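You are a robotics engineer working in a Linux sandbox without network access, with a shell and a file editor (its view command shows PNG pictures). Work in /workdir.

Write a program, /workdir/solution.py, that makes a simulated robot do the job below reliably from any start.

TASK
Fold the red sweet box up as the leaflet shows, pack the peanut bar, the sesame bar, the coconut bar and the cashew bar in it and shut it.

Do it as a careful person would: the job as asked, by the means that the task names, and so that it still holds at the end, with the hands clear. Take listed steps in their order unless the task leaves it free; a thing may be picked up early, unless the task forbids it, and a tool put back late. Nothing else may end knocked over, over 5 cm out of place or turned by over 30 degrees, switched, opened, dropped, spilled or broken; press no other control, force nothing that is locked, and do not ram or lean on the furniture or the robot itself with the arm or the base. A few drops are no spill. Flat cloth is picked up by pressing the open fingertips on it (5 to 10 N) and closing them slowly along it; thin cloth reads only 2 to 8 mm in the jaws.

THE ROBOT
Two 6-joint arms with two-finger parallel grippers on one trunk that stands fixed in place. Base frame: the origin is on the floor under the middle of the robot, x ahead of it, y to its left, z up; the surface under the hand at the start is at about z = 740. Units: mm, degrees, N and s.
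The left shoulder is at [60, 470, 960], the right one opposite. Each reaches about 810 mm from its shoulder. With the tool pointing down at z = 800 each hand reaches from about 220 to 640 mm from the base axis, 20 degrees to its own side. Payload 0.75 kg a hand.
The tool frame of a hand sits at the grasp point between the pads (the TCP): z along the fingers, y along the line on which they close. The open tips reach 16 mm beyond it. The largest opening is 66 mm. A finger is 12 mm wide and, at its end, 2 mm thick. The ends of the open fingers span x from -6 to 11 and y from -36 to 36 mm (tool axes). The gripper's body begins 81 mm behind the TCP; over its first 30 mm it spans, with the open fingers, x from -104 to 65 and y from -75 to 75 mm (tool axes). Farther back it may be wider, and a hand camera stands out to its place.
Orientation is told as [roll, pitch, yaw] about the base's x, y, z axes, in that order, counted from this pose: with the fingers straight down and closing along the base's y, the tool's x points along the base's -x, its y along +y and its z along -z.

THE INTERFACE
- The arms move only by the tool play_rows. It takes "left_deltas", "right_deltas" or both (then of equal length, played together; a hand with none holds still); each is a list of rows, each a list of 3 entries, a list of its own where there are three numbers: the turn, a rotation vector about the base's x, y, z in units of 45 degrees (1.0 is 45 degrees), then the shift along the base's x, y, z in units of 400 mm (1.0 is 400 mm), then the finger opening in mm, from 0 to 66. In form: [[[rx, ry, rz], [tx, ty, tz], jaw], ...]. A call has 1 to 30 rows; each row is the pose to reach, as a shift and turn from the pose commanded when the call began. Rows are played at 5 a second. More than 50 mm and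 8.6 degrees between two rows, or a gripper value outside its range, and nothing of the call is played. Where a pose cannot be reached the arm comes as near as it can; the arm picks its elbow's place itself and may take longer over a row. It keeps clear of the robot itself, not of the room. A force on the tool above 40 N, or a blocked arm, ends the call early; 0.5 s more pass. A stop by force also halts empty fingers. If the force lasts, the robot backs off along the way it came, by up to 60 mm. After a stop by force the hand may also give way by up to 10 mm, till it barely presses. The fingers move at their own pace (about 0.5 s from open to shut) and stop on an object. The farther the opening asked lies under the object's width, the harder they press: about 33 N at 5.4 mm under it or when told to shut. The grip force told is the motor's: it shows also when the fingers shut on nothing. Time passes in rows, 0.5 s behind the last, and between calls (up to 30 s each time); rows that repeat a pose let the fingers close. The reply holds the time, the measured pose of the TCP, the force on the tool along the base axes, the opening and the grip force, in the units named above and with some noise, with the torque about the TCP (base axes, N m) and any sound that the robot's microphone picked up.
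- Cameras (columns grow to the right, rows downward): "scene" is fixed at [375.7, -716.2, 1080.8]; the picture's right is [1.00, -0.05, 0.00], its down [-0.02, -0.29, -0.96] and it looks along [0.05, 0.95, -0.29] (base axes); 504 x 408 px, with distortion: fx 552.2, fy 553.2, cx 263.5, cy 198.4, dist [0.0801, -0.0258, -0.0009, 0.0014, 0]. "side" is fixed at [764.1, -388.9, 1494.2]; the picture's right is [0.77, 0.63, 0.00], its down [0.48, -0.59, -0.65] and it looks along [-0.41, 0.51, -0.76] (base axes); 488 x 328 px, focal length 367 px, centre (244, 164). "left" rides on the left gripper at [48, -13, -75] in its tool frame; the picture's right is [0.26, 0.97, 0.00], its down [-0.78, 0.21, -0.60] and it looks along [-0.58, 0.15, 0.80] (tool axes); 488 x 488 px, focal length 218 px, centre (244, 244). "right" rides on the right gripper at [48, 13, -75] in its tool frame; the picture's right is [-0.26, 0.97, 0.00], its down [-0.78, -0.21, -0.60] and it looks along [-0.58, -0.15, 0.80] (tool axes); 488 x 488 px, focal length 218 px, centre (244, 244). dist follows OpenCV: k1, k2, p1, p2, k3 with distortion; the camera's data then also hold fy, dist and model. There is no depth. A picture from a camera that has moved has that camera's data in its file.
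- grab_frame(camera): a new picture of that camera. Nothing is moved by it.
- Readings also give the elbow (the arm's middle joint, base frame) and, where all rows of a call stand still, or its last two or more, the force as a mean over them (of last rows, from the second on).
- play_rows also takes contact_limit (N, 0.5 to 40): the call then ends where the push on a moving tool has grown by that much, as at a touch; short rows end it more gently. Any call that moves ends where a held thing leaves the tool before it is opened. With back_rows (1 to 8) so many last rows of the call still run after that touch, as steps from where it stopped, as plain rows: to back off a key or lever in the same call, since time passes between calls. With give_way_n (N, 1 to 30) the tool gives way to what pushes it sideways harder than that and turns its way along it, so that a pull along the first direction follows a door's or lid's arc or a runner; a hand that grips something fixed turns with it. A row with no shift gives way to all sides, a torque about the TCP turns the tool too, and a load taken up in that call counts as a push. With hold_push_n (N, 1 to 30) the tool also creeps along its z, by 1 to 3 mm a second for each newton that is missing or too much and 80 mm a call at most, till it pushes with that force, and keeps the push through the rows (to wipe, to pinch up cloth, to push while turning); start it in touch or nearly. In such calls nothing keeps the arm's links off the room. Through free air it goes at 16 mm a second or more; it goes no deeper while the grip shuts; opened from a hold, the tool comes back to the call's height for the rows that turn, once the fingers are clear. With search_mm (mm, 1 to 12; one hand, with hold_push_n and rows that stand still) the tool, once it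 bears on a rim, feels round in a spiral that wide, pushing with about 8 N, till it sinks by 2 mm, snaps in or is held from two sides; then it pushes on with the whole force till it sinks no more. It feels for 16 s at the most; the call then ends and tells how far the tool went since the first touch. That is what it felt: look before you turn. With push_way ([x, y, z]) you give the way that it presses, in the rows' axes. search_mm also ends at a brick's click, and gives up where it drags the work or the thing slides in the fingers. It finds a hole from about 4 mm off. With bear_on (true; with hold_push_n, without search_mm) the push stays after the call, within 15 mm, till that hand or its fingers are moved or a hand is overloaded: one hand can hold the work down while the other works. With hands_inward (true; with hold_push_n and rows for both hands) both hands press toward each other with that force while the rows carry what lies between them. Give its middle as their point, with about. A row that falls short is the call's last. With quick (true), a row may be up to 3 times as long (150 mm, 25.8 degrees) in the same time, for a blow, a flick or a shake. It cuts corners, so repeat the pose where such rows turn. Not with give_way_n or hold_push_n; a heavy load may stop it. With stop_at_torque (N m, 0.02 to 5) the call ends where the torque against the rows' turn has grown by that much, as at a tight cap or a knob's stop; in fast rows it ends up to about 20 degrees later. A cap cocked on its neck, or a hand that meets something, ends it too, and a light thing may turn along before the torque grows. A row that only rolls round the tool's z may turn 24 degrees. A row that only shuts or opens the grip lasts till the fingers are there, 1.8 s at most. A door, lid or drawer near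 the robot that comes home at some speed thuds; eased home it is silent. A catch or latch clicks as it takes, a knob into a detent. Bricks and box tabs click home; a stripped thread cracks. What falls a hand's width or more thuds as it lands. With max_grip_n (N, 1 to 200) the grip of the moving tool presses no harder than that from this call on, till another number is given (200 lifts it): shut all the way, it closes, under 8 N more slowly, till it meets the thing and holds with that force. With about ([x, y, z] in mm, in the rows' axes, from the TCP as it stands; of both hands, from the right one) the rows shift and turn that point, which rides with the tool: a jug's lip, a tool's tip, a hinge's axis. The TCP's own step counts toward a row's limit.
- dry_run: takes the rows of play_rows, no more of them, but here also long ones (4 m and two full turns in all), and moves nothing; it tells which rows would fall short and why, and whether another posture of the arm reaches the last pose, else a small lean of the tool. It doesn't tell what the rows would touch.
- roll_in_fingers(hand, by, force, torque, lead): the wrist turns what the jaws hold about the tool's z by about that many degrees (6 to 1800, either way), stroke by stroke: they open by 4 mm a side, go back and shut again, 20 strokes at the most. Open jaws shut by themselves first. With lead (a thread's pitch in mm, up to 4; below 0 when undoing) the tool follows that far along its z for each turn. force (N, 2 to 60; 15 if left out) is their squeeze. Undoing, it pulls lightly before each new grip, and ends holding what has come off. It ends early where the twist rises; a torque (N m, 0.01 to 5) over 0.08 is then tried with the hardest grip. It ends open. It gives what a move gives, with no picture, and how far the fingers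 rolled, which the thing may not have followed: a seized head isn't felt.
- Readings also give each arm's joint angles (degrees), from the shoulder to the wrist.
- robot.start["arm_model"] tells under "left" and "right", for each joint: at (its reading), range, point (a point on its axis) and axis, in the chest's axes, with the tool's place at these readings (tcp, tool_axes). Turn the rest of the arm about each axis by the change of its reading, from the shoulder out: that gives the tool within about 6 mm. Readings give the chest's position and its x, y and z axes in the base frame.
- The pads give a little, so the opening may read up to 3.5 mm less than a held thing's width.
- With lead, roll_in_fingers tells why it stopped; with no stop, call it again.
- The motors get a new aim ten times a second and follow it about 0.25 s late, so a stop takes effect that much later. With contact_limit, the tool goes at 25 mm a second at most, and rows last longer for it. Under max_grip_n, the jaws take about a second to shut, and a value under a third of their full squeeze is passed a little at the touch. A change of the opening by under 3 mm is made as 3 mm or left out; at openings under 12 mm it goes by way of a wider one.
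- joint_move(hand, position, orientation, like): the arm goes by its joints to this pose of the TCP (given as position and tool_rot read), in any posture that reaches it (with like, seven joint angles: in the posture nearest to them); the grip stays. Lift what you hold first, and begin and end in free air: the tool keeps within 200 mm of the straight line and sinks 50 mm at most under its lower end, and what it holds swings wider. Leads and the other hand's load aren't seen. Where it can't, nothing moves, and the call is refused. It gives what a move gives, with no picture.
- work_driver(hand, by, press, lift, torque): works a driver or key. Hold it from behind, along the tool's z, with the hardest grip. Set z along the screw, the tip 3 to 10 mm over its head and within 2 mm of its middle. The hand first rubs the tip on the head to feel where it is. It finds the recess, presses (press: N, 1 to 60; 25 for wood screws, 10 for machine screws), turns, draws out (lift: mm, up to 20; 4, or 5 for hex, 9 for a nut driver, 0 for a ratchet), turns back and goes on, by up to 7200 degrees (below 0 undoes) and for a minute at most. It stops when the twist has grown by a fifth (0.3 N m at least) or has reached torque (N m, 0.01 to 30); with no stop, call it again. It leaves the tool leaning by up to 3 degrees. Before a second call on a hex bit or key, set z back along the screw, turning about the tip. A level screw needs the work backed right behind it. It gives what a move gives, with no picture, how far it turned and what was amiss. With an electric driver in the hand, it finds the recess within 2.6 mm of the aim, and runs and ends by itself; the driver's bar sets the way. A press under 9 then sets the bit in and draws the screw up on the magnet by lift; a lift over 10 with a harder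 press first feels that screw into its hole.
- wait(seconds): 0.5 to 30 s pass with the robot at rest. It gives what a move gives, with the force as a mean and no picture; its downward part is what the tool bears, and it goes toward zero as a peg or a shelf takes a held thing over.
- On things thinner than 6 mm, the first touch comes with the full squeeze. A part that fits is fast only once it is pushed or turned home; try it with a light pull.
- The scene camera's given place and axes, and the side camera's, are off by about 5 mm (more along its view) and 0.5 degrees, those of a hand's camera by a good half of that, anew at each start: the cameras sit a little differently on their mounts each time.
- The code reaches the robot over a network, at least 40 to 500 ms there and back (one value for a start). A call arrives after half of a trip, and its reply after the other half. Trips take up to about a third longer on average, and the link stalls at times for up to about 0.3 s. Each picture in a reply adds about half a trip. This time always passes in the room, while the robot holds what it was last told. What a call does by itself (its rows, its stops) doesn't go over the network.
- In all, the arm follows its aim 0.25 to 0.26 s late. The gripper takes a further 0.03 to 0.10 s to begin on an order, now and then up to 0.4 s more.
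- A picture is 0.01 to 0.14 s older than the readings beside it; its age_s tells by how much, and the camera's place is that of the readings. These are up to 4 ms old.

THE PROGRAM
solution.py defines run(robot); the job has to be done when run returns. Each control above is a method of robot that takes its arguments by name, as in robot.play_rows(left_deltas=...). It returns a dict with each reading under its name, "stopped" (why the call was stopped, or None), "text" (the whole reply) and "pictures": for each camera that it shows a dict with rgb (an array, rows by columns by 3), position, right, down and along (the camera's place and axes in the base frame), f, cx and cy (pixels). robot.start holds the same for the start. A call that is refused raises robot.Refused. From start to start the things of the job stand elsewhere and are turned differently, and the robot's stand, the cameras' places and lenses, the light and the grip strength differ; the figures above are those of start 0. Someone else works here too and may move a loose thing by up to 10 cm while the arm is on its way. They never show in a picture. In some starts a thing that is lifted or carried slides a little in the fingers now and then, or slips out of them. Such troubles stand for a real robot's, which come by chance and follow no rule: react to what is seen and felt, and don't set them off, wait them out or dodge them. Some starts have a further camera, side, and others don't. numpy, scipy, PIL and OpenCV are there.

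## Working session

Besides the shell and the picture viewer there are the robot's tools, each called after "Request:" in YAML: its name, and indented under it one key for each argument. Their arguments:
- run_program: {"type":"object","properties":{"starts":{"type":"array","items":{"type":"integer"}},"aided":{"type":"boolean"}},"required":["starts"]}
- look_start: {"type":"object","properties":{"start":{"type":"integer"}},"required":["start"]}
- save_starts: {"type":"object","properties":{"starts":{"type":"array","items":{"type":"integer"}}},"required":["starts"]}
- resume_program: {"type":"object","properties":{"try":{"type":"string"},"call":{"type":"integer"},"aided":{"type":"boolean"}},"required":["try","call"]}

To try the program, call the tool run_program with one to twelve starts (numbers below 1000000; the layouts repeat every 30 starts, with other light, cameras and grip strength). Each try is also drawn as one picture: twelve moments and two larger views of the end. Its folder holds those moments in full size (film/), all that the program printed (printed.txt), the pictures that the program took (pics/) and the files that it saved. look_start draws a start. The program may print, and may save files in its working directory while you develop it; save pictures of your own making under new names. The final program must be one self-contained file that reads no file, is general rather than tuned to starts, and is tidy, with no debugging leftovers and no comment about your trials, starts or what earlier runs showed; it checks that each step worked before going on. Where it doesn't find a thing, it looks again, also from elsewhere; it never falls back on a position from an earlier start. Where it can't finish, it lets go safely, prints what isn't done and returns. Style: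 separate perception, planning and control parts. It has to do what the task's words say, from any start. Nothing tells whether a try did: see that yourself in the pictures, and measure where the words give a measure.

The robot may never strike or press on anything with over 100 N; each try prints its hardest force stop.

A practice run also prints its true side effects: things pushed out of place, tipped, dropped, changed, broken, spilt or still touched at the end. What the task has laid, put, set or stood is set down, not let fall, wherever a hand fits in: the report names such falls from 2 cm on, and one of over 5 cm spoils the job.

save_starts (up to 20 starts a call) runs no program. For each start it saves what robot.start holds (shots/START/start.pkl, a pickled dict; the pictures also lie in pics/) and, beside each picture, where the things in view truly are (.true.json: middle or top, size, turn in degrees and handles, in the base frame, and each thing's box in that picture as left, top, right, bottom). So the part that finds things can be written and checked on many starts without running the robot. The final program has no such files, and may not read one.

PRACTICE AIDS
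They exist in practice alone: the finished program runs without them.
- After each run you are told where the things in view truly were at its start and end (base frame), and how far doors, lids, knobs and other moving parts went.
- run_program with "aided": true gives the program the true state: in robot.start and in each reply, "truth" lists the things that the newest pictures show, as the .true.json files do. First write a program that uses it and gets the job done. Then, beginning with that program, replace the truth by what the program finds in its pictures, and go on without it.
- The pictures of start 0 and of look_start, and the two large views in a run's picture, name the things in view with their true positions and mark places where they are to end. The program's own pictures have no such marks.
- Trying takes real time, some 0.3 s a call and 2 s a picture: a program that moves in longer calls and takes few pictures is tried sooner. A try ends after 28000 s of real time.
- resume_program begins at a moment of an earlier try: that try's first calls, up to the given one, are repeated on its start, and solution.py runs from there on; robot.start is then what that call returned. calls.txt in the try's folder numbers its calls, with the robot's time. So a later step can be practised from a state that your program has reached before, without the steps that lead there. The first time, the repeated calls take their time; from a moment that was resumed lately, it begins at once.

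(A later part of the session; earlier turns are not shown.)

```bash
cd /workdir && cat src/60_folds.py
```

```text
class Folds(Moves):
    """The actions on the box.  Card springs back, so each crease is bent too far and held for a while.

    From the front wall on, the box lies with its front to the left hand and its lid to the right hand.
    """

    def drag(self, place):
        """Slide the flat blank towards a place under two fingertips, turning it by 50 degrees at most."""
        path, paths = [self.box] + [step for step in slide_path(self.box, place) if abs(step.yaw - self.box.yaw) <= 50], {}
        for hand in HANDS:
            u, v = outermost_spot(path, SIGN[hand])
            self.press(hand, u, v, tilt=20, force=6)
            spots = [step.at(u, v, CARD + 1) for step in path]
            paths[hand] = [self.rig.goal(hand).but(at=b, push=2.5 * unit(b - a + 1e-6) - 6 * UP)
                           for a, b in zip(spots, spots[1:])]
        self.rig.move(paths, 12, free=False)
        self.world.assume(path[-1])
        self.let_go()

    def carry(self, place):
        """Take the box by its right side and slide it to a place."""
        path = [self.box, *slide_path(self.box, place)]
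        grip = self.handy("right", lambda k: on_panel(path[int(k)], "right side", 0, -124, CARD / 2, leaning(90, -90)),
                          0, len(path) - 1)
        self.pinch("right", grip(0))
        self.follow("right", [grip(k).shifted(2 * UP) for k in range(1, len(path))], step=15)
        self.world.assume(path[-1])
        self.leave("right", jaw=30)

    def break_edge(self, hand, more):
        """Push on the edge of a side with a pad and roll the side a little way off the table."""
        s, force = SIGN[hand], 17 + 2 * more
        self.press(OTHER[hand], 0, -s * 55, tilt=30, force=24)
        box = self.box

        def grip(reach, angle, tilt, push=0, lift=0):
            inward, up = vec(0, -s * cosd(angle), -sind(angle)), vec(0, -s * sind(angle), cosd(angle))
            return Pose(box.at(0, s * 101.5, 0.8) - box.R @ inward * reach, box.R @ leaning(tilt, s * 90), 66,
                        pad(s, 66), box.R @ (inward * push + up * lift))

        self.approach(hand, grip(52, 0, 8).shifted(8 * UP))
        self.rig.move({hand: grip(47, 0, 5)}, 3, within=0.6)
        stages = (0, 2, -1), (8, -4, 2), (16, -7, 3), (24, -11, 3), (30, -13, 3)
        self.follow(hand, [grip(46, 0, 4, 0, -3), grip(41, 0, 4, 6, -3)]
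                    + [grip(41, angle, tilt, force, lift) for angle, tilt, lift in stages], step=3)
        self.dwell()
        self.rig.move({hand: [grip(43, 26, -9), grip(62, 22, 5)]}, 6)
        self.suppose({hand + " side": 14})
        self.let_go()

    def raise_side(self, hand, more):
        """Put one fingertip under the side's raised edge and push the side over."""
        s, side, to = SIGN[hand], hand + " side", 142 + 5 * more
        self.press(OTHER[hand], 0, -s * 10, tilt=30)
        box = self.box
        outward = s * box.R[:, 1]
        poses = [scooping(box, side, (0, s * 142.7), outward, a, np.interp(a, (14, 45, 80), (6, 7, 11)), 7.5 * np.sqrt(a / to))
                 for a in [box[side], *angles(box[side], to)]]
        under = poses[0].but(push=(0, 0, 0))
        under = under.shifted(-min(5, under.at[2] - TABLE - 3) * UP)
        self.approach(hand, under.shifted(12 * outward), back=20, within=0.7)
        self.follow(hand, [under] + poses, step=4)
        self.dwell()
        self.follow(hand, [pose.but(push=(0, 0, 0)) for pose in poses[::-1] if pose.at[2] > TABLE + 12][:11], step=12)
        self.suppose({side: 87, hand + " front ear": -15, hand + " back ear": -15})
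        self.leave(hand)
        self.leave(OTHER[hand])

    def swing(self, hand, panel, grip, to, opening=26.0, step=6.0):
        """Pinch a panel, bend it to this angle and bring it back to where it will stay; grip(angle) gives the pose."""
        start, stays = self.box[panel], 0.63 * (to - 10)
        self.pinch(hand, grip(start), opening)
        self.follow(hand, [grip(a) for a in angles(start, to)], step)
        self.dwell()
        self.follow(hand, [grip(a) for a in angles(to, stays)], step)
        self.suppose({panel: stays})
        self.leave(hand, jaw=opening - 2)

    def fold_ears(self, hand, more):
        s = SIGN[hand]
        for end, ear in ((-1, hand + " front ear"), (1, hand + " back ear")):
            if self.box[ear] < 62:
                self.press(OTHER[hand], -end * 25, -s * 24, yaw=-s * 90)
                box, R = self.box, leaning(90, s * 90) @ turn((0, 0, 90 - 90 * end))
                self.swing(hand, ear, lambda a: on_panel(box.folded({ear: a}), ear, end * 91, s * 123, CARD / 2, R,
                                                         push=1.5 * sind(a) * UP), 136 + 4 * more)
        self.leave(OTHER[hand])

    def tip_base(self, more):
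        """Hold the front wall down and tip the base up by its right side, so that the front's edge leaves the table."""
        self.press("left", -88, 0)
        box, by = self.box, 33 + 4 * more
        pivot, axis = box.pivots[INDEX["front"]], -box.hinges[INDEX["front"]]
        grip = on_panel(box, "right side", 25, -122, CARD / 2, leaning(90, -90))
        grip = grip.turned(grip.at, -axis * by / 2)
        self.pinch("right", grip)
        poses = [grip.turned(pivot, axis * a).but(push=UP * 2 * a / by) for a in np.linspace(0, by, 6)]
        self.follow("right", poses)
        self.dwell()
        self.leave("left", back=60)
        self.follow("right", poses[::-1])
        self.suppose({"front": 16})
        self.leave("right", jaw=30)

    def crease_inner_wall(self, more):
        """Scoop the inner wall up, pinch it and bend it in while its crease is pressed on the table."""
        self.press("right", 88, 0, tilt=38, force=20)
        box = self.box
        along, curl = box.R[:, 0], max(0, box["curl"])
        rise = max(0, 46 - box["front"] - curl) / 30

        def pinching(state, push=(0, 0, 0)):
            return on_panel(state, "inner", -124, 0, CARD / 2, leaning(90, 180, 90), push=push)

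        def grip(front, curl, push=(0, 0, 0)):
            return pinching(box.folded({"front": front, "top": 0, "inner": curl}), push)

        def lifted(share):
            """All four creases between the holding hand and the lifted edge give a little."""
            share *= rise
            bent = box.folded({"front": box["front"] + 5 * share, "top": 8 * share, "inner": curl + 8 * share})
            return bent.tipped("back", 9 * share)

        def under(share, depth, jaw=30):
            R = pinching(lifted(1)).R
            return Pose(lifted(share).at(-148.5, 0, 0, "inner") + depth * R[:, 2], R, jaw, pad(-np.sign(R[2, 1]), jaw))

        if rise > 0.25:
            first = under(0, 10)
            first = first.shifted(-min(4, first.at[2] - TABLE - 3) * UP)
            self.approach("left", first.shifted(-16 * along), back=20)
            self.follow("left", [first, under(0.1, 13), under(0.6, 20)] + [under(1, 24.5, jaw) for jaw in (30, 20, 10, 3)]
                        + [pinching(lifted(1))] * 3, step=5)
        else:
            self.pinch("left", pinching(lifted(1)), 30)
        stages = (25, 25, 6, 4), (4, 48, 12, 6), (2, 80, 16, 6), (2, 126 + 4 * more, 18, 5)
        self.follow("left", [grip(f, c, -down * UP - out * along) for f, c, down, out in stages if c > curl], step=5)
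        self.dwell()
        self.follow("left", [grip(20, 100, -4 * UP), grip(48, 76, 4 * along - 2 * UP)], step=5)
        self.dwell(4)
        self.follow("left", [grip(26, 72)])
        self.suppose({"front": 24, "top": 16, "inner": 54})
        self.leave("left", jaw=30)

    def raise_front(self, more):
        """Push the front wall up against the ears with one fingertip."""
        self.press("right", 5, 0, force=22)
        box = self.box
        along = box.R[:, 0]

        def under(front, depth):
            return hooking(box, box.folded({"front": front}).at(-103.7 + depth, 0, 0, "front"), 180, 45, 66,
                           push=-UP * max(0, front - 45) / 12)

        first, force = under(box["front"], 8).shifted(-3 * UP), 3 * along
        self.approach("left", first.shifted(-18 * along), back=20)
        self.follow("left", [first], step=5)
        for front in (45, 60, 75, 87 + 2 * more):
            force = self.drive("left", under(front, 10), along, force + along)
        self.dwell()
        self.follow("left", [under(70, 10), under(45, 10).shifted(-5 * along)], step=8)
        self.suppose({"front": 53})
        self.leave("left")

    def roll_inner_wall(self):
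        """Hold the front wall upright with one fingertip and roll the inner wall down with the other."""
        self.press("right", 46, 30, tilt=38, force=22)
        box = self.box
        along, start = box.R[:, 0], min(box["curl"], 130)

        def state(front, curl):
            top = np.interp(curl, (60, 110, 180), (18, 28, 68))
            return box.folded({"front": front, "top": top, "inner": curl - top})

        def under(front, tilt):
            return hooking(box, state(front, start).at(-89.7, 60, 0, "front"), 180, tilt, 66, push=-2 * UP)

        def grip(curl, steeper=0):
            folded, deeper = state(np.interp(curl, (130, 175), (86, 90)), curl), np.interp(curl, (110, 160), (0, 7))
            outside = folded.at(-89.7 + deeper, 60, 0, "front")
            span = (folded.at(-130.4 - deeper, 60, 0, "inner") - outside) @ box.R
            return hooking(box, outside, 180, np.clip(np.arctan2(span[2], span[0]) / DEG + steeper, 0, 62), np.linalg.norm(span))

        first, force = under(box["front"], 46), 2 * along
        self.approach("left", first.shifted(-8 * along), back=20)
        self.follow("left", [first], step=4)
        for front, tilt in ((65, 48), (78, 53), (86, 57)):
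            if front > box["front"] or front == 86:
                force = self.drive("left", under(front, tilt), along, force + along)
        force = force - 2 * UP
        self.follow("left", [grip(start, 4).but(push=force)] * 3)
        for curl, forward, up in ((start + 8, -1, -1), (92, -1, -1), (104, -1, -1), (116, 0, -1), (130, 0, -1),
                                  (145, 1, -1), (160, 1, 0), (170, 1, 0), (179.5, 0, 1)):
            if curl >= start + 8:
                force = self.drive("left", grip(curl), [along, UP], force + forward * along + up * UP)
        self.follow("left", [self.rig.goal("left").but(jaw=0)] * 4)
        self.suppose({"front": 90, "top": 58, "inner": 120})

    def press_top(self):
        """Set the right fingertips on the top of the doubled front wall."""
        top = Pose(self.box.at(-58, -46, 48.5), self.box.R @ leaning(18, -80, 180))
        self.approach("right", top.shifted(6 * UP), via=self.box.R @ vec(80, 0, 15))
        self.follow("right", [top.but(push=-4 * UP)], step=3)
        return top

    def lock_front(self, more):
        """Double the front wall over the ears, and press its top down until the tabs click into the base."""
        rig = self.rig
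        if self.box["front"] < 82:
            self.roll_inner_wall()
            grip = rig.goal("left")
            grip = grip.but(at=rig.pose("left", grip.point).at, push=-8 * UP)
            self.follow("left", [grip])
            self.leave("right")
            self.look()
            top = self.press_top()
            for force, squeeze in ((13, 20), (18, 12), (22, 8), (26, 5)):
                rig.move({"right": [top.but(push=-force * UP)] * 2, "left": grip.but(push=-12 * UP)}, 3, free=False,
                         max_grip_n=squeeze)
                self.dwell(1)
            self.leave("left", jaw=30)
        else:
            top = self.press_top()
        self.suppose({"front": 89, "top": 86, "inner": 93})
        for force in (16, 21, 26, 29):
            heard = rig.clicked
            self.hold_front(70)
            rig.move({hand: rig.goal(hand).but(push=-force * UP) for hand in HANDS}, 3, free=False)
            self.dwell(1.5)
            if heard:
                break
        rig.move({"right": [top.shifted(shift) for shift in (4 * UP, 14 * UP, self.box.R @ vec(90, 0, 25))]}, 20)
        self.leave("left")

    def raise_back(self, more):
        """Tip the box to get a finger under the flap, then pull the lid up by it so that the back wall bends."""
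        box = self.box
        along, flat = box.R[:, 0], box.at(251.2, 0, 0, "flap")[2] < TABLE + 15

        def grip(back, lid, pull=0, lag=0):
            pose = on_panel(box.folded({"back": back, "lid": lid, "flap": -lag}), "flap", 231, -35, CARD / 2, leaning(90, 0, 90))
            return pose.but(push=-pull * pose.R[:, 2])

        def under(back, lid, depth, tilt, jaw=44):
            pose = hooking(box, box.folded({"back": back, "lid": lid}).at(251.2, -35, 0, "flap"), 0, tilt, jaw)
            return pose.backed(-depth)

        if flat:
            wall = Pose(box.at(-59.2, 0, 22), box.R @ leaning(0, 180, 90))
            self.pinch("left", wall, 30)
            self.follow("left", [wall.turned(box.at(-64, 0, 0), -box.R[:, 1] * a).but(push=-2 * UP) for a in (3, 6.5 + more)])
        else:
            self.press("left", 10, 45, tilt=27, force=22)
        first = hooking(box, box.at(240, -35, 6), 0, 44, 66) if flat else under(box["back"], box["lid"], 14, 44, 66).shifted(-8 * UP)
        self.approach("right", first.shifted(26 * along), back=20)
        self.follow("right", [first, first.shifted(10 * UP)], step=8)
        if flat:
            self.leave("left", jaw=30)
            self.press("left", 10, 45, tilt=27, force=22)
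        back = max(23, box["back"] + 5)
        self.follow("right", [under(*stage) for stage in ((9, 7, 16, 48, 56), (16, 10, 19, 54)) if stage[0] > box["back"] + 5]
                    + [under(back, 13, 20, 54, jaw) for jaw in (44, 30, 18, 8)] + [grip(back, 13)] * 3, step=8)
        self.follow("right", [grip(*stage) for stage in ((38, 16, 6, 6), (54, 19, 8, 12), (72, 20, 8, 16), (86, 19, 7, 18))], step=12)
        self.dwell()
        self.follow("right", [grip(70, 14, 0, 8), grip(50, 9)], step=15)
        self.suppose({"back": 47, "lid": 6})
        self.leave("right", jaw=30)

    def fold_wing(self, side, more):
        self.press("left", 10, 45, tilt=27, force=22)
        box, s, wing = self.box, SIGN[side], side + " wing"
        grip = self.handy("right", lambda a: on_panel(box.folded({wing: a}), wing, 190, s * 120, CARD / 2,
                                                      leaning(90, s * 10, s * 10 + 90)), box[wing], 118)
        self.swing("right", wing, grip, 118 + 3 * more, 24)

    def double_wing(self, side, more):
        """Squeeze a wing nearly flat on the lid, so that it stays square to it."""
        self.press("left", 10, 45, tilt=27, force=22)
        box, wing, to = self.box, side + " wing", min(176, 165 + 5 * more)
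        grip = self.handy("right", lambda a: straddling(box, side, a), box[wing], to)
        across = box.R[:, 1]
        force = -3 * SIGN[side] * across
        self.approach("right", grip(box[wing] - 20), back=35)
        for angle in (110, 135, 152, to):
            force = self.drive("right", grip(angle), across, force, most=12)
        self.dwell()
        self.follow("right", [grip(120), grip(85)], step=8)
        self.suppose({wing: 95})
        self.leave("right", jaw=56)

    def hold_front(self, v=40):
        self.press("left", -50, v, 44.5, tilt=48, force=20, toward=self.box.yaw + 180, yaw=self.box.yaw + 90)

    def fold_flap(self, more):
        self.hold_front()
        box, to = self.box, 105 + 4 * more
        self.swing("right", "flap", lambda a: on_panel(box.folded({"back": box["back"] - 7 * a / to, "flap": a}), "flap",
                                                       229, -30, CARD / 2, leaning(90, 0, 90)), to, 28, step=10)
        self.suppose({"back": box["back"] - 6})
        self.leave("left")

    def lid_grip(self, box, slope, back=86):
        """The right hand astride the lid's hinge, its fingertips on the back wall and on the lid; a level lid has slope 90."""
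        folded = box.folded({"back": back, "lid": slope - back + 90})
        on_lid = folded.at(150.4, -15, 0, "lid")
        span = (on_lid - folded.at(93.4, -15, 0, "back")) @ box.R
        return hooking(box, on_lid, 0, np.arctan2(span[2], -span[0]) / DEG, np.linalg.norm(span), upper=True)

    def lower_lid(self):
        """Push the lid over, swing a finger behind the back wall and bring the lid half down; returns the force it takes."""
        self.hold_front()
        box = self.box
        along, outside, raised = box.R[:, 0], -box.axes[INDEX["lid"]][:, 2], box["back"] + box["lid"]

        def touch(back, lid):
            reach, tilt = (np.interp(back + lid, (50, 68, 94, 116), values) for values in ((88, 82, 66, 54), (76, 68, 58, 48)))
            return hooking(box, box.folded({"back": back, "lid": lid}).at(103.4 + reach, -15, 0, "lid"), 0, tilt, 0, upper=True)

        self.approach("right", touch(box["back"], box["lid"]).shifted(10 * outside), back=40)
        self.follow("right", [touch(*stage) for stage in ((58, 9), (79, 13), (82, 30)) if sum(stage) > raised + 8]
                    + [hooking(box, box.at(41, -15, 79), 0, tilt, jaw, upper=True, push=-3 * along)
                       for tilt, jaw in ((36, 0), (34, 30), (34, 66), (34, 66), (52, 66))], step=10)
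        force = self.drive("right", self.lid_grip(box, 55), [along, UP], -2 * along - 3 * UP, most=10)
        self.suppose({"back": 86, "lid": 59})
        self.dwell(4)
        self.leave("left", back=60)
        return force

    def tuck_flap(self, force, more):
        """Bend the flap in with the left fingertip while the lid comes down, till it is behind the front wall."""
        rig, box = self.rig, self.box
        along, ways, fold = box.R[:, 0], [box.R[:, 0], UP], 107 + 5 * more

        def guide(slope, flap):
            folded = box.folded({"back": 86, "lid": slope + 4, "flap": flap})
            tilt = np.interp(slope + flap, (60, 110), (12, 48))
            return Pose(folded.at(236.9 - more, 0, -1, "flap"), box.R @ leaning(tilt, 180, 90))

        first = box["back"] + box["lid"] - 90, box["flap"]
        self.approach("left", guide(*first).shifted(-6 * box.axes[INDEX["flap"]][:, 2]), back=35)
        forces = {"left": np.zeros(3), "right": force}
        for slope, flap, added in ((55, 25, 0), (56, 52, 0), (58, 82, 4), (62, fold - 5, 2), (68, fold, 1), (74, fold, 0),
                                   (78, fold - 4, 0)):
            if flap > first[1] + 10:
                forces = {"left": forces["left"] + added * along, "right": forces["right"] - 0.7 * added * along}
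                forces = self.drive_hands({"left": guide(slope, flap), "right": self.lid_grip(box, slope)}, ways, forces, 18)
        out = rig.goal("left").but(push=(0, 0, 0)).shifted(-14 * along)
        rig.move({"left": [out, out.backed(30)], "right": self.lid_grip(box, 81).but(push=force)}, 7, free=False)
        self.suppose({"back": 86, "lid": 85, "flap": 92})
        self.leave("left")

    def shut_lid(self, more):
        """Lower the lid, tuck the flap in and press the lid home; if the flap is not in, let the lid rise again."""
        force = self.lower_lid()
        self.look(("lid", "flap"))
        self.tuck_flap(force, more)
        self.look(("lid",))
        box = self.box
        if more < 2 and not flap_tucked(box, self.rig.view("left")):
            self.follow("right", [self.lid_grip(box, slope) for slope in (70, 55)])
            self.suppose({"back": 52, "lid": 48, "flap": 62})
            self.leave("right", jaw=66, back=100)
            return
        top, forces = Pose(box.at(-42, 0, 72), box.R @ leaning(40, 180, 90)), {"left": np.zeros(3), "right": force}
        self.approach("left", top)
        for height, slope, back in ((54, 84, 87), (48, 86, 89), (44.5 - more, 88, 90)):
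            poses = {"left": top.but(at=box.at(-42, 0, height)), "right": self.lid_grip(box, slope, back)}
            forces = self.drive_hands(poses, [box.R[:, 0], UP], forces, most=12)
        self.dwell()
        self.suppose({"back": 89, "lid": 92, "flap": 88})
        self.leave("right", jaw=min(66, self.rig.goal("right").jaw + 6), back=25)
        self.rig.move({"right": self.rig.goal("right").shifted(80 * box.R[:, 0] + 50 * UP)})
        self.leave("left", back=70)
```

```bash
cd /workdir && cat st.sh lg.sh fk.sh build.sh; ls dev; ls runs/058_start35 runs/058_start82
```

```text
#!/bin/bash
# st.sh RUN : what went wrong in each start of a batch
cd /workdir; for d in runs/$1_start*; do echo "== $d"; grep "PRINT\|!call\|TROUBLE\|!slip\|Error\|!refused" $d/out.txt | grep -v "heard: click\|!call.*passed its limit" | cut -c1-${W:-170} | uniq; grep -o ">> [a-z_]*" $d/out.txt | cut -c4- | uniq -c | awk '{printf "%s%s ", $2, ($1>1?"x"$1:"")} END {print ""}' | sed 's/break_edgex2 raise_sidex2 fold_earsx2/S/; s/carry tip_base crease_inner_wall raise_front lock_front raise_back/W/; s/carry fold_wing double_wing fold_wing double_wing fold_flap/L/'; done
#!/bin/bash
# lg.sh run [from-pattern] [to-pattern] : compact log
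f=$(ls -d /workdir/runs/$1* | head -1)/out.txt
sed -n "/${2:-.}/,/${3:-^END}/p" $f | sed -E "s/ (${DROP:-lbe|rbe|ls|rs}):[-0-9\/!]+//g; s/ (pean|sesa|coco|cash)![^ ]*//g; s/\[ +/[/g; s/  +/ /g" | cut -c1-${W:-190} | head -${N:-70}
#!/bin/bash
export OMP_NUM_THREADS=1 OPENBLAS_NUM_THREADS=1; cd /workdir
(python3 dev/fake.py $1 ${@:3} > tmp/f1.txt 2>&1 &  python3 dev/fake.py $2 ${@:3} > tmp/f2.txt 2>&1; wait); python3 dev/fsum.py tmp/f1.txt tmp/f2.txt
#!/bin/bash
# build.sh "python settings" [checkpoints...] : debug build;  build.sh clean : the plain program
cd /workdir
if [ "$1" = clean ]; then cat src/[0-8]*.py > solution.py; else
{ cat src/[0-8]*.py dev/dbg.py; python3 - "${@:2}" <<'P'
import base64,sys,pickle,os
CK={}
for f in sys.argv[1:]:
    d,n=os.path.split(f); t=[float(l.split()[1]) for l in open(d+'/calls.txt') if l.split()[0]==n[:-3]][0]
    CK[t]=(f,base64.b64encode(open(f,'rb').read()))
print('CK=%r'%CK)
d=pickle.load(open('/workdir/shots/2/start.pkl','rb')); print('MODEL=%r'%base64.b64encode(pickle.dumps({k:v for k,v in d.items() if k not in('pictures','truth')})))
P
echo "$1"; } > solution.py; fi; python3 -m py_compile solution.py
an1.py
an10.py
an11.py
an12.py
an13.py
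an14.py
an15.py
an16.py
an17.py
an18.py
an19.py
an2.py
an20.py
an21.py
an22.py
an3.py
an4.py
an5.py
an6.py
an7.py
an8.py
an9.py
base.py
body.py
cl.py
dbg.py
dbg_v1.py
e1.py
e2.py
e3.py
ed.py
fake.py
fake_v1.py
fsum.py
kin.py
m1.py
m2.py
m3.py
model.py
old_skills.py
ortho.py
ortho2.py
p1.py
p2.py
p3.py
plot.py
render.py
see.py
src_v1
src_v2
src_v3
src_v4
src_v5
t1.py
t2.py
t3.py
t4.py
t5.py
t6.py
t7.py
t8.py
upd.py
util.py
x1.py
x10.py
x11.py
x12.py
x13.py
x14.py
x15.py
x16.py
x17.py
x18.py
x19.py
x2.py
x20.py
x21.py
x22.py
x23.py
x24.py
x25.py
x26.py
x27.py
x28.py
x29.py
x3.py
x30.py
x31.py
x4.py
x5.py
x6.py
x7.py
x8.py
x9.py
runs/058_start35:
123.ck
149.ck
170.ck
189.ck
228.ck
23.ck
269.ck
283.ck
303.ck
323.ck
344.ck
411.ck
436.ck
44.ck
451.ck
468.ck
485.ck
498.ck
512.ck
535.ck
557.ck
587.ck
610.ck
63.ck
81.ck
99.ck
calls.pkl
calls.txt
clutter23.pkl
clutter557.pkl
clutter587.pkl
clutter610.pkl
film.png
out.txt
printed.txt
solution.py
updates.pkl

runs/058_start82:
118.ck
140.ck
164.ck
185.ck
207.ck
23.ck
247.ck
289.ck
305.ck
327.ck
347.ck
369.ck
437.ck
45.ck
460.ck
477.ck
492.ck
510.ck
523.ck
542.ck
564.ck
585.ck
604.ck
623.ck
64.ck
82.ck
99.ck
calls.pkl
calls.txt
clutter23.pkl
clutter658.pkl
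clutter675.pkl
film.png
out.txt
printed.txt
solution.py
updates.pkl
```

```bash
cd /workdir && cat dev/dbg.py; ./lg.sh 058_start35 "move_bar" | tail -62
```

```text
import pickle,time,traceback,base64
np.set_printoptions(precision=1,suppress=True,linewidth=220)
def log(*a): open('out.txt','a').write(' '.join(f'{x:.1f}' if isinstance(x,float) else str(x) for x in a)+'\n')
def print(*a): log('PRINT',*a)
SHORT={'front wall':'front','wall top':'top','inner wall':'inner','back wall':'back','lid flap':'flap','left lid wing':'left wing','right lid wing':'right wing'}
def ab(n): return ''.join(w[0] for w in n.split()) if ' ' in n else n
def swap(n): return ' '.join(OTHER.get(w,w) for w in n.split())
class D: last=None; spy=None; job=None; mirrored=False; k=0; skip=0; state=None; stop_at=None; save=True; override=None; t0=time.process_time(); verbose=True; y0=0; limit=1e9; calibrated=lambda S:None
class Stop(Exception): pass
class Spy:
    """wraps the real robot: counts calls, keeps truth, logs odd lines"""
    def __init__(s,robot,n=0): s.r=robot; s.start=robot.start; s.Refused=robot.Refused; s.n=n; s.T={}; s.t=0; s.note(robot.start); D.spy=s
    def note(s,r):
        s.t=r.get('time_s',s.t)
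        for t in r.get('truth') or []:
            n=t['name'].replace('red sweet box','').strip(); n=SHORT.get(n,n) or 'box'; s.T[n]=dict(t,n=s.n)
    def __getattr__(s,k):
        def f(**a):
            if s.t>D.limit: raise Stop()
            try: r=getattr(s.r,k)(**a)
            except s.Refused as e: s.n+=1; log('  !refused',s.n,str(e)[:200]); raise
            s.n+=1; s.note(r)
            ex=[l[:110] for l in r['text'].split('\n') if l and not l.startswith(('time_s','left_','right_','chest','left joints allow','right joints allow','taken','stops so far'))]
            if r['stopped'] and 'left the tool' in r['stopped'] and not any('ound' in l for l in ex): log('  !slip',s.n)
            elif ex or r['stopped']: log('  !call',s.n,(r['stopped'] or '')[:90],[l for l in ex if not l.startswith('stopped in')])
            return r
        return f
def truth(since=None):
    """angles, box (x,y,yaw), bars, in the program's frame, from replies since this call"""
    s=D.spy; since=s.n if since is None else since; m=-1 if D.mirrored else 1; T={n:t for n,t in s.T.items() if t['n']>=since}
    A={(swap(n) if D.mirrored else n):t['now'] for n,t in T.items() if n in PANELS and 'now' in t}
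    b=T.get('box'); box=b and (b['centre'][0],m*b['centre'][1],m*wrap(b['yaw']+90),b.get('tilt'))
    return A,box,{n:(t['centre'][0],m*t['centre'][1],t['centre'][2],m*t['yaw'],t.get('tilt')) for n,t in T.items() if n in HUES}
def tr(since=None):
    A,b,_=truth(since); return ' '.join(f'{ab(n)}:{A[n]:.0f}' for n in PANELS if abs(A.get(n,0))>0.7)+(f' box({b[0]:.0f},{b[1]:.0f},{b[2]:.0f})'+(f' TILT{b[3]}' if b[3] else '') if b else '')
def compare(S,since,tag):
    A,b,bars=truth(since); B=S.box; s=''
    for n in list(PANELS)[1:]:
        if abs(B[n])>2 or abs(A.get(n,0))>2:
            e=B[n]-A[n] if n in A else 0
            if n in ('top','inner') and 'top' in A and 'inner' in A: e=(B['curl']-A['top']-A['inner'])*(n=='inner')
            s+=f' {ab(n)}:{B[n]:.0f}'+(f'/{A[n]:.0f}'+'!'*int(abs(e)>6) if n in A else '')
    s+=f' box({B.p[0]:.0f},{B.p[1]:.0f},{B.yaw:.0f})'+(f'/({b[0]:.0f},{b[1]:.0f},{b[2]:.0f})' if b else '')
    for n,bar in S.bars.items():
        if n in bars:
            t=bars[n]; e=np.hypot(bar.p[0]-t[0],bar.p[1]-t[1]); a=wrap(bar.yaw-t[3],180)
            if e>6 or abs(a)>8 or t[4]: s+=f' {n[:4]}!{e:.0f}mm,{a:.0f}deg,tilt{t[4]}'
    s+=''.join(f' {n[:4]}?' for n in HUES if n not in S.seen)
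    log(D.spy.n,tag,s)
    if D.override:
        for n,a in A.items():
            if n!='base' and abs(B[n]-a)>D.override and not (n in('top','inner') and abs(B['curl']-A.get('top',B['top'])-A.get('inner',B['inner']))<D.override): S.world.expect(n,a,1); log('   override',n)
def show(rig,tag=''):
    s=''; B=rig.world.box
    for h in HANDS:
        g=rig.goal(h); p=rig.pose(h,g.point)
        if h in rig.holds and not (g.push[2]<-15 and g.jaw==0 and np.linalg.norm(p.at-g.at)<4): s+=f" {h[0]}{np.int32(B.local(p.at))} e{np.int32(np.round((p.at-g.at)@B.R))} p{np.int32(g.push@B.R)} f{np.int32(rig.arms[h].force@B.R)} g{rig.arms[h].gap:.0f}"
    if D.verbose: log('   ',D.spy.n,tag,s,tr())
def around(cls,name):
    def deco(f):
        old=getattr(cls,name)
        def g(self,*a,**k): return f(lambda:old(self,*a,**k),self,*a,**k)
        g.__name__=name; setattr(cls,name,g)
    return deco
def plain(o):
    if isinstance(o,(Pose,Bar,Chain,Arm,World,Station,Box)): return ('@',type(o).__name__,plain(o.__dict__))
    if isinstance(o,dict): return {k:plain(v) for k,v in o.items()}
    if isinstance(o,list): return [plain(v) for v in o]
    return o
def unplain(o):
    if isinstance(o,tuple) and len(o)==3 and isinstance(o[0],str) and o[0]=='@':
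        C=globals()[o[1]]; x=C.__new__(C); x.__dict__.update(unplain(o[2])); return x
    if isinstance(o,dict): return {k:unplain(v) for k,v in o.items()}
    if isinstance(o,list): return [unplain(v) for v in o]
    return o
def checkpoint(job):
    S=job.skills; r=S.rig
    if D.save: pickle.dump(plain(dict(n=D.spy.n,k=D.k,y0=D.y0,mirrored=D.mirrored,job={k:v for k,v in job.__dict__.items() if k!='skills'},skills={k:v for k,v in S.__dict__.items() if k not in('rig','world')},rig={k:v for k,v in r.__dict__.items() if k not in('robot','reply')})),open(f'{D.spy.n}.ck','wb'))
def apply_state(job,d):
    d=unplain(pickle.loads(d)); job.__dict__.update(d['job']); job.skills.__dict__.update(d['skills']); job.skills.rig.__dict__.update(d['rig']); job.skills.world=job.skills.rig.world
@around(Job,'__init__')
def _(go,job,robot): D.mirrored=isinstance(robot,Mirror); go(); D.job=job; log('mirrored',D.mirrored)
def stage(go,job,name):
    if name==D.last:
        if D.k<D.skip: return
        log('=== again'); return go()
    D.k+=1; D.last=name
    if D.k<D.skip: return
    if D.k==D.skip: apply_state(job,D.state)
    if D.stop_at and D.k>=D.stop_at: checkpoint(job); raise Stop()
    log(f'=== {D.k} {name} n={D.spy.n} t={D.spy.t:.0f} cpu={time.process_time()-D.t0:.0f}'); return go()
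@around(Job,'achieve')
def _(go,job,least,action,*a,**k): return stage(go,job,action.__name__+' '+' '.join(map(str,a)))
@around(Job,'pack')
def _(go,job): return stage(go,job,'pack')
@around(Job,'attempt')
def _(go,job,action,*a):
    checkpoint(job); log(D.spy.n,'>>',action.__name__,*[x for x in a if isinstance(x,(str,int)) or np.size(x)==3]); return go()
@around(Moves,'get_bearings')
def _(go,S):
    if D.skip: return
    go(); D.y0=S.box.p[1]; compare(S,0,'bearings'); log('  errors',S.world.x[:6],S.world.x[18:24]); D.calibrated(S)
@around(Moves,'look')
def _(go,S,creases=(),thorough=False):
    n=D.spy.n+1; go(); compare(S,n,f'look{"+"*thorough} m{D.matches}')
@around(Moves,'survey')
def _(go,S,views=None):
    go(); log(D.spy.n,'survey',{n[:4]:(int(b.p[0]),int(b.p[1]),int(b.p[2]),int(b.yaw)) for n,b in S.bars.items()})
    if D.save: pickle.dump(S.cluttered,open(f'clutter{D.spy.n}.pkl','wb'))
@around(World,'update')
def _(go,W,views,names):
    if D.save: pickle.dump(dict(n=D.spy.n,ids=[v.id for v in views],names=names,x=W.x,cov=W.cov),open('updates.pkl','ab'))
    D.matches=go(); return D.matches
D.snap=()
def snap(S):
    if any(f.name in D.snap for f in traceback.extract_stack()):
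        for c in ('scene',*HANDS): S.rig.view(c)
@around(Rig,'call')
def _(go,rig,control,**a):
    ok=go()
    if D.save: pickle.dump(dict(n=D.spy.n,stopped=rig.reply['stopped'],hands=[h for h in HANDS if h+'_deltas' in a],holds=list(rig.holds),arms={h:dict(q=x.q,force=x.force,torque=x.torque,command=x.command,offset=x.offset,gap=x.gap,grip=x.grip) for h,x in rig.arms.items()}),open('calls.pkl','ab'))
    return ok
D.trace=()
@around(Rig,'move')
def _(go,rig,*a,**k):
    go(); st=[f.name for f in traceback.extract_stack()]
    if any(n in D.trace for n in st) and not {'look','way','travel'}&set(st):
        for c in D.cams: rig.view(c)
        show(rig,'move')
D.cams=('scene','left','right')
@around(Moves,'dwell')
def _(go,S,seconds=7): go(); show(S.rig,'dwell')
@around(Moves,'drive_hands')
def _(go,S,*a,**k):
    n=D.spy.n; f=go(); n=D.spy.n-n
    if any(x.name in D.snap for x in traceback.extract_stack()):
        for c in D.cams: S.rig.view(c)
    show(S.rig,f'drive{n}'); return f
@around(Moves,'follow')
def _(go,S,*a,**k):
    go()
    if D.verbose>1: show(S.rig,'follow'); snap(S)
D.views=0
@around(Rig,'view')
def _(go,rig,name,picture=None):
    v=go(); v.id=D.views; D.views+=1
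    if D.save and D.job: pickle.dump(dict(id=v.id,name=name,pic=dict(rgb=np.ascontiguousarray(v.rgb),position=v.told_eye,right=v.told_R[:,0],down=v.told_R[:,1],along=v.told_R[:,2],f=v.focal[0],fy=v.focal[1],cx=v.centre[0]+.5,cy=v.centre[1]+.5,dist=v.dist),q=v.q,gap=v.gap,x=rig.world.x,cov=rig.world.cov,T=truth(),n=D.spy.n,qs={h:(a.q,a.gap) for h,a in rig.arms.items()},bars=plain(D.job.skills.bars),chains={h:a.chain.__dict__ for h,a in rig.arms.items()}),open('views.pkl','ab'))
    return v
def check_rows(rig,rows,free):
    W=rig.world; B=W.box; msg=''; bars=[b.outline() for b in D.job.skills.bars.values()]; tree=cKDTree(np.vstack(bars+[BALL]))
    for h,ps in rows.items():
        q=rig.arms[h].q; worst={}; q4=999; o=OTHER[h]
        for k,p in enumerate(ps):
            q,miss=W.joints(h,p.tcp,p.R,q); q4=min(q4,abs(q[4]))
            if k%2 and k!=len(ps)-1: continue
            P=p.outline()
            d={'stand':np.maximum(P[:,0]-STAND_FRONT,P[:,2]-STAND_TOP).min()-8,'table':P[-len(GRIPPER):,2].min()-TABLE-10,'hand':cKDTree((rows[o][k] if o in rows else rig.goal(o)).outline()).query(P,distance_upper_bound=80)[0].min()-15,'leaflet':np.maximum(612+0.55*(P[:,2]-TABLE)-P[:,0],abs(P[:,1]-D.y0)-190).min()}
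            if p.jaw!=Grasp.OPENING and p.load is None and abs(p.jaw-BAR[1]-7)>.1 and not any(f.name=='move_bar' for f in traceback.extract_stack(limit=7)): d['bar']=tree.query(P,distance_upper_bound=30)[0].min()-5
            if free and k>2: d.update({n:x+1.4 for n,x in zip(PANELS,B.distances(P))})
            for n,x in d.items(): worst[n]=min(worst.get(n,1e9),x)
            m=np.minimum(q-W.chains[h].limits[0],W.chains[h].limits[1]-q); j=f'limit{m.argmin()}'; worst[j]=min(worst.get(j,1e9),m.min()-4)
        bad={ab(n):round(float(x)) for n,x in worst.items() if x<-.5}
        if q4<12: bad['q4']=round(q4)
        if bad: msg+=f' {h} {bad}'
    if msg: log('   ? call',D.spy.n+1,[f.name for f in traceback.extract_stack() if f.name in vars(Folds) or f.name in vars(Moves) or f.name in vars(Skills)][-2:],msg)
_run=run
def run(robot):
    try:
        if CK and robot.start['time_s']>1:
            t=min(CK,key=lambda t:abs(t-robot.start['time_s'])); log('resumed at',robot.start['time_s'],'with',CK[t][0],t)
            D.state=base64.b64decode(CK[t][1]); d=pickle.loads(D.state); D.skip=d['k']; robot=Spy(robot,d['n'])
            robot.start={**pickle.loads(base64.b64decode(MODEL)),**robot.start}; D.y0=d.get('y0',0)
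            job=Job(Mirror(robot) if d['mirrored'] else robot); apply_state(job,D.state); job.run(); log('DONE')
        else: _run(Spy(robot))
    except Stop: log('STOPPED as planned')
    except Trouble as t: log('TROUBLE',t)
    except Exception: log(''.join(traceback.format_exc().splitlines(True)[-12:]))
    log(f'END n={D.spy.n} t={D.spy.t:.0f} cpu={time.process_time()-D.t0:.0f}')
535 >> move_bar peanut bar
 !slip 542
PRINT Trouble in move_bar: the peanut bar slipped from the fingers
548 look m407 front:88/89 top:86/89 inner:93/90 back:37/37 lid:12/12 flap:65/61 lfe:90/90 lw:103/97 rfe:90/90 rw:95/97 box(338,-5,-83)/(337,-5,-82) pean?
557 survey {'pean': (206, -325, 740, 8), 'sesa': (543, -241, 740, 29), 'coco': (380, 285, 740, 29), 'cash': (478, 225, 740, 149)}
557 >> move_bar peanut bar
PRINT Trouble in move_bar: the fingers missed the peanut bar
578 look m404 front:88/89 top:86/89 inner:93/90 back:36 lid:14/12 flap:65/61 lfe:90 lw:103/97 rfe:90 rw:95/97 box(339,-5,-83)/(337,-5,-82)
587 survey {'pean': (206, -324, 740, 8), 'sesa': (543, -241, 740, 29), 'coco': (380, 285, 740, 29), 'cash': (478, 225, 740, 149)}
587 >> move_bar peanut bar
 !call 592 ["left hand out of reach, approached as far as the arm can: row 1 (row 1: the arm would meet the robot's body; s"]
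PRINT Trouble in move_bar: a pose was out of reach
601 look m430 front:87/89 top:86/89 inner:93/90 back:34 lid:16/12 flap:64/61 lfe:90 lw:103/97 rfe:90 rw:95/97 box(339,-5,-83)/(337,-5,-82) pean?
610 survey {'pean': (206, -322, 740, 6), 'sesa': (543, -241, 740, 29), 'coco': (380, 285, 740, 29), 'cash': (478, 225, 740, 150)}
610 >> move_bar peanut bar
 !call 620 ["left hand out of reach, approached as far as the arm can: row 3 (row 3: the arm would meet the robot's body; s"]
PRINT Trouble in move_bar: a pose was out of reach
PRINT Giving up, because the right hand cannot reach [221. -337. 807.]. Not done: pack the four bars, shut the lid.
PRINT A hand could not draw back: the right hand cannot reach [221. -337. 807.]
END n=620 t=1248 cpu=89
```

```bash
cd /workdir && N=200 ./lg.sh 058_start82 "move_bar" | tail -32
```

```text
564 >> move_bar peanut bar
 579 follow l[0 61 8] e[0 -1 -1] p[0 0 -2] f[-3 0 8] g34 front:89 top:88 inner:91 back:40 flap:61 lfe:90 lw:98 rfe:90 box(345,-6,-82)
585 look m475 front:88/89 top:84/88 inner:93/91 back:42/40 lid:7/9 flap:67/61! lfe:90/90 lw:104/98 rfe:90 rw:94/94 box(345,-4,-83)/(350,-3,-83) cash?
585 >> move_bar sesame bar
 598 follow l[-2 -61 7] e[-1 0 -3] p[0 0 -2] f[-7 -2 6] g34 front:89 top:88 inner:91 back:40 flap:61 lfe:90 rfe:90 rw:94 box(350,-3,-83)
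604 look m475 front:88/89 top:84/88 inner:93/91 back:42/40 lid:7/9 flap:66/61 lfe:90/90 lw:104/98 rfe:90/90 rw:97/94 box(346,-5,-83)/(350,-3,-83) cash?
604 >> move_bar coconut bar
 617 follow r[0 21 7] e[-2 1 -2] p[0 0 -2] f[10 -9 6] g34 front:89 top:88 inner:91 back:40 lfe:90 rfe:90 box(350,-3,-83)
623 look m466 front:88/89 top:84/88 inner:93/91 back:40/40 lid:9/9 flap:66/61 lfe:90/90 lw:104/98 rfe:90/90 rw:98/94 box(346,-4,-83)/(350,-3,-83) cash?
623 >> move_bar cashew bar
 635 follow r[5 -19 7] e[2 1 -2] p[0 0 -2] f[0 0 7] g34 front:89 top:88 inner:91 back:40 lfe:90 rfe:90 box(350,-3,-83)
641 look m483 front:87/89 top:84/88 inner:93/91 back:39/40 lid:11/9 flap:66/61 lfe:90/90 lw:104/98 rfe:90/90 rw:99/94 box(346,-4,-83)/(350,-3,-83) pean?
658 survey {'sesa': (279, -9, 740, 93), 'coco': (372, -1, 740, 96), 'cash': (327, -11, 740, 96)}
675 survey {'sesa': (279, -10, 740, 93), 'coco': (372, -1, 740, 96), 'cash': (327, -11, 740, 96)}
PRINT Giving up, because the peanut bar is not to be seen. Not done: pack the four bars, shut the lid.
END n=677 t=1348 cpu=104
```

View /workdir/runs/058_start35/film.png

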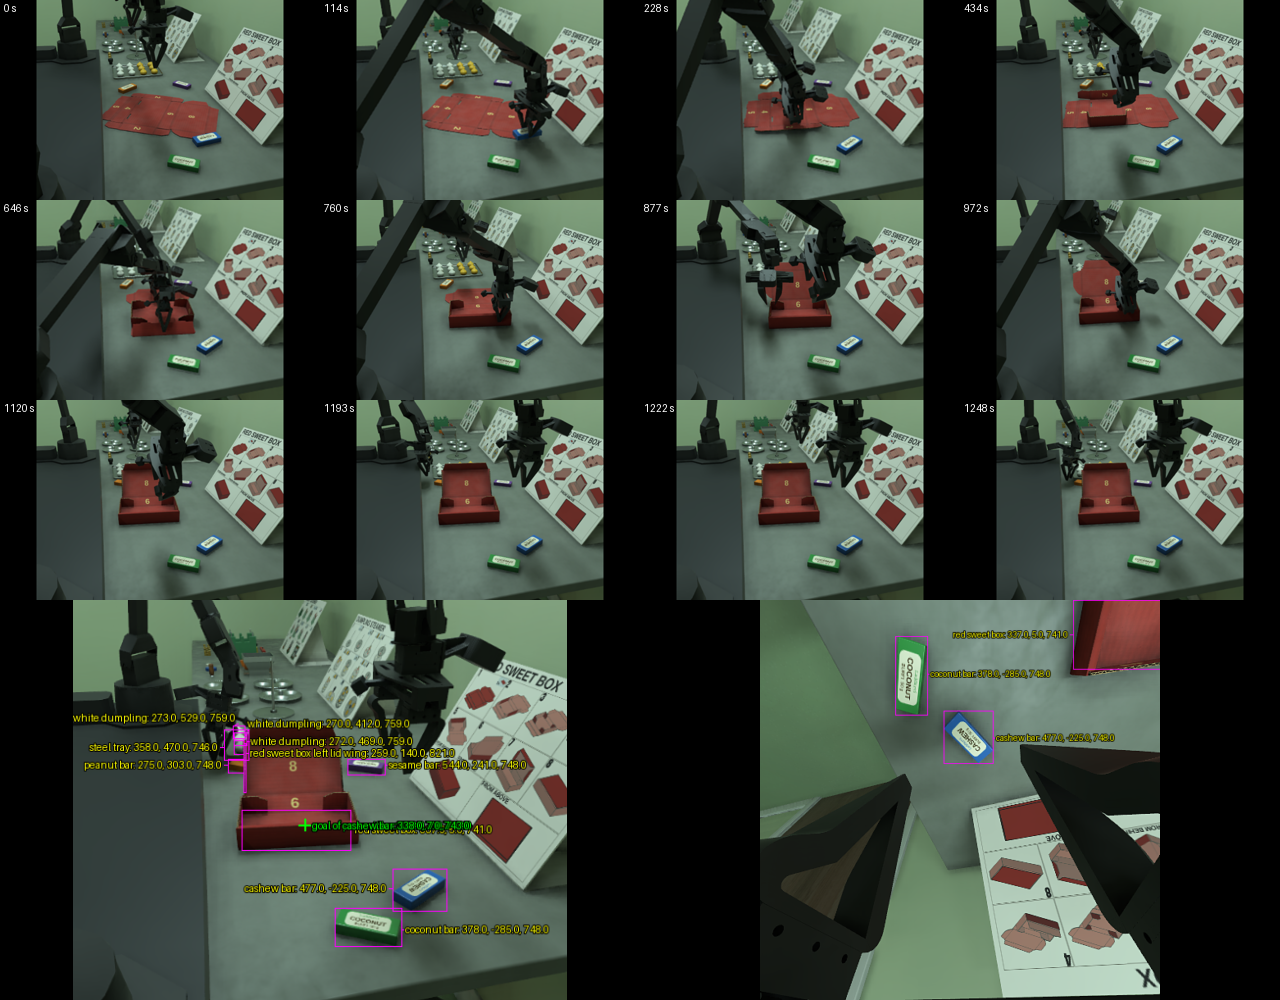

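View /workdir/runs/058_start82/film.png

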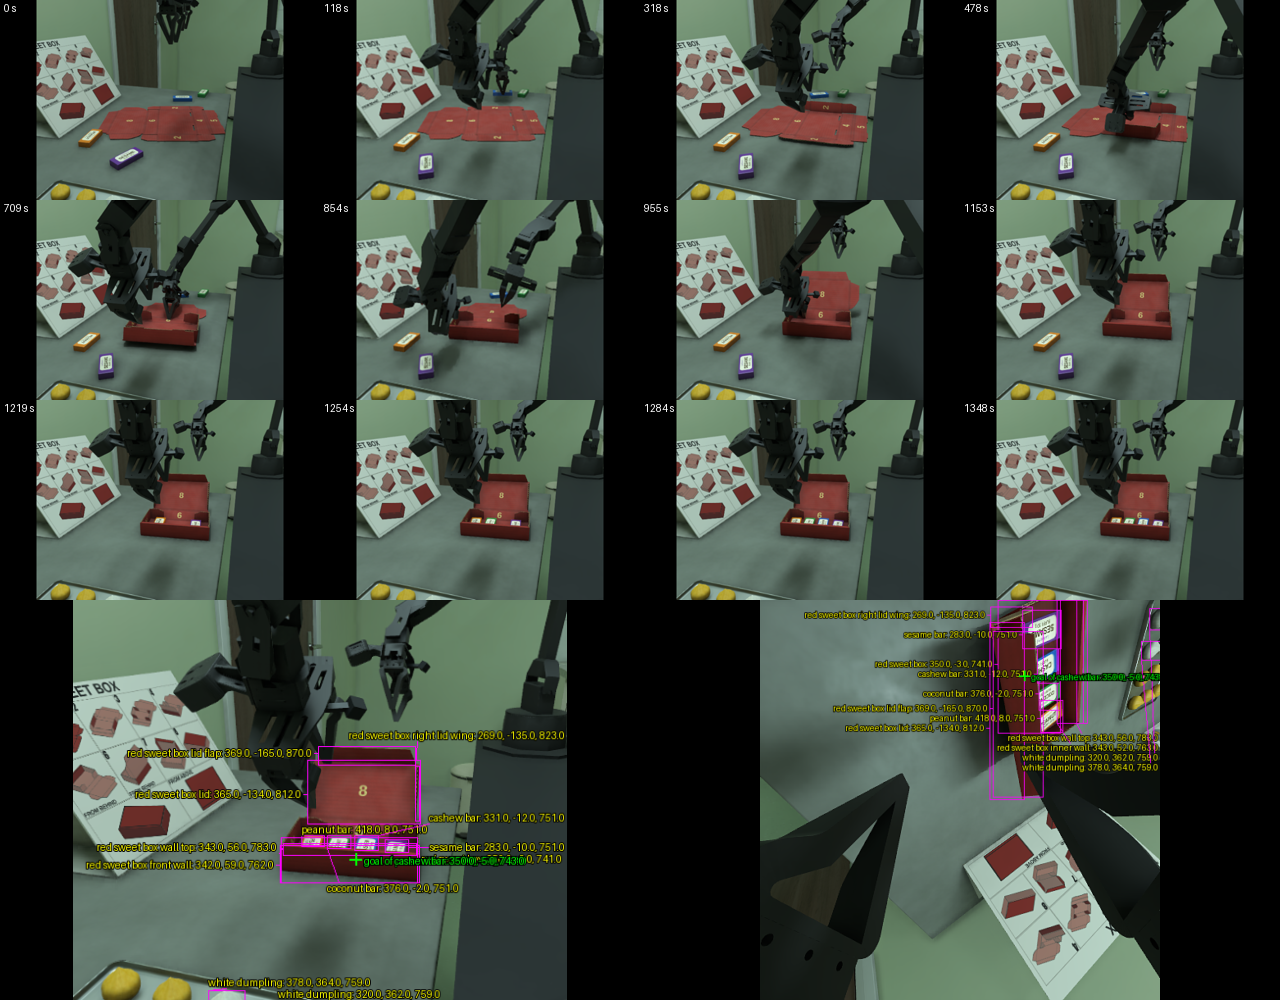

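```bash
cd /workdir && for d in runs/05[68]_start*; do awk -v d=$d '/>> /{a=$0} /!slip/{ if (a ~ /move_bar|park/) print d, a, $0 } /PRINT/{ if (a ~ /move_bar|park/) print "     ", $0}' $d/out.txt; done | cut -c1-170; cat dev/cl.py; sed -n 535,550p runs/058_start35/calls.txt | cut -c1-200
```

```text
runs/056_start41 23 >> park coconut bar   !slip 30
      PRINT Trouble in park: the coconut bar slipped from the fingers
      PRINT Trouble in move_bar: a pose was out of reach
      PRINT Trouble in move_bar: a pose was out of reach
      PRINT Trouble in move_bar: a pose was out of reach
      PRINT Trouble in move_bar: a pose was out of reach
      PRINT Trouble in move_bar: a pose was out of reach
      PRINT Trouble in move_bar: a pose was out of reach
      PRINT Trouble in move_bar: a pose was out of reach
      PRINT Trouble in move_bar: a pose was out of reach
      PRINT Trouble in move_bar: a pose was out of reach
      PRINT Trouble in move_bar: a pose was out of reach
      PRINT Trouble in move_bar: a pose was out of reach
      PRINT Trouble in move_bar: a pose was out of reach
      PRINT Giving up, because not all bars could be laid in the box. Not done: pack the four bars, shut the lid.
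runs/056_start43 645 >> move_bar sesame bar   !slip 653
      PRINT Trouble in move_bar: the sesame bar slipped from the fingers
runs/056_start44 536 >> move_bar peanut bar   !slip 543
      PRINT Trouble in move_bar: the peanut bar slipped from the fingers
runs/056_start58 63 >> park cashew bar   !slip 74
runs/058_start35 535 >> move_bar peanut bar   !slip 542
      PRINT Trouble in move_bar: the peanut bar slipped from the fingers
      PRINT Trouble in move_bar: the fingers missed the peanut bar
      PRINT Trouble in move_bar: a pose was out of reach
      PRINT Trouble in move_bar: a pose was out of reach
      PRINT Giving up, because the right hand cannot reach [ 221. -337.  807.]. Not done: pack the four bars, shut the lid.
      PRINT A hand could not draw back: the right hand cannot reach [ 221. -337.  807.]
      PRINT Giving up, because the peanut bar is not to be seen. Not done: pack the four bars, shut the lid.
"""python3 dev/cl.py run from to : the readings after each call"""
exec(open('/workdir/dev/util.py').read())
np.set_printoptions(precision=0,suppress=True,linewidth=220)
d=glob.glob(f'/workdir/runs/{sys.argv[1]}*')[0]; V=load_views(d); f=open(d+'/calls.pkl','rb'); lo,hi=map(int,sys.argv[2:4])
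while True:
    try: r=pickle.load(f)
    except EOFError: break
    if lo<=r['n']<=hi:
        W,_=revive(min(V,key=lambda v:abs(v['n']-r['n']))); B=W.box; s=''
        for h,a in r['arms'].items():
            p,R=W.tool(h,a['q']); pr,_=W.chains[h].pose(a['q']); s+=f" {h[0]}{'*' if h in r['hands'] else ' '}{B.local(p+R@TIP)} tilt{np.arccos(-R[2,2])/DEG:.0f} cmd{(a['command'][0]-pr)@B.R} f{a['force']@B.R} g{a['gap']:.0f}"
        print(r['n'],s,(r['stopped'] or '')[:70])
535 1090.7 s grab_frame
536 1099.9 s play_rows
537 1099.9 s grab_frame
538 1100.0 s grab_frame
539 1102.1 s play_rows
540 1104.6 s play_rows
541 1106.2 s play_rows
542 1109.8 s play_rows
543 1114.0 s play_rows
544 1114.1 s grab_frame
545 1119.9 s play_rows
546 1120.0 s grab_frame
547 1120.0 s grab_frame
548 1120.2 s grab_frame
549 1124.2 s play_rows
550 1127.0 s play_rows
```

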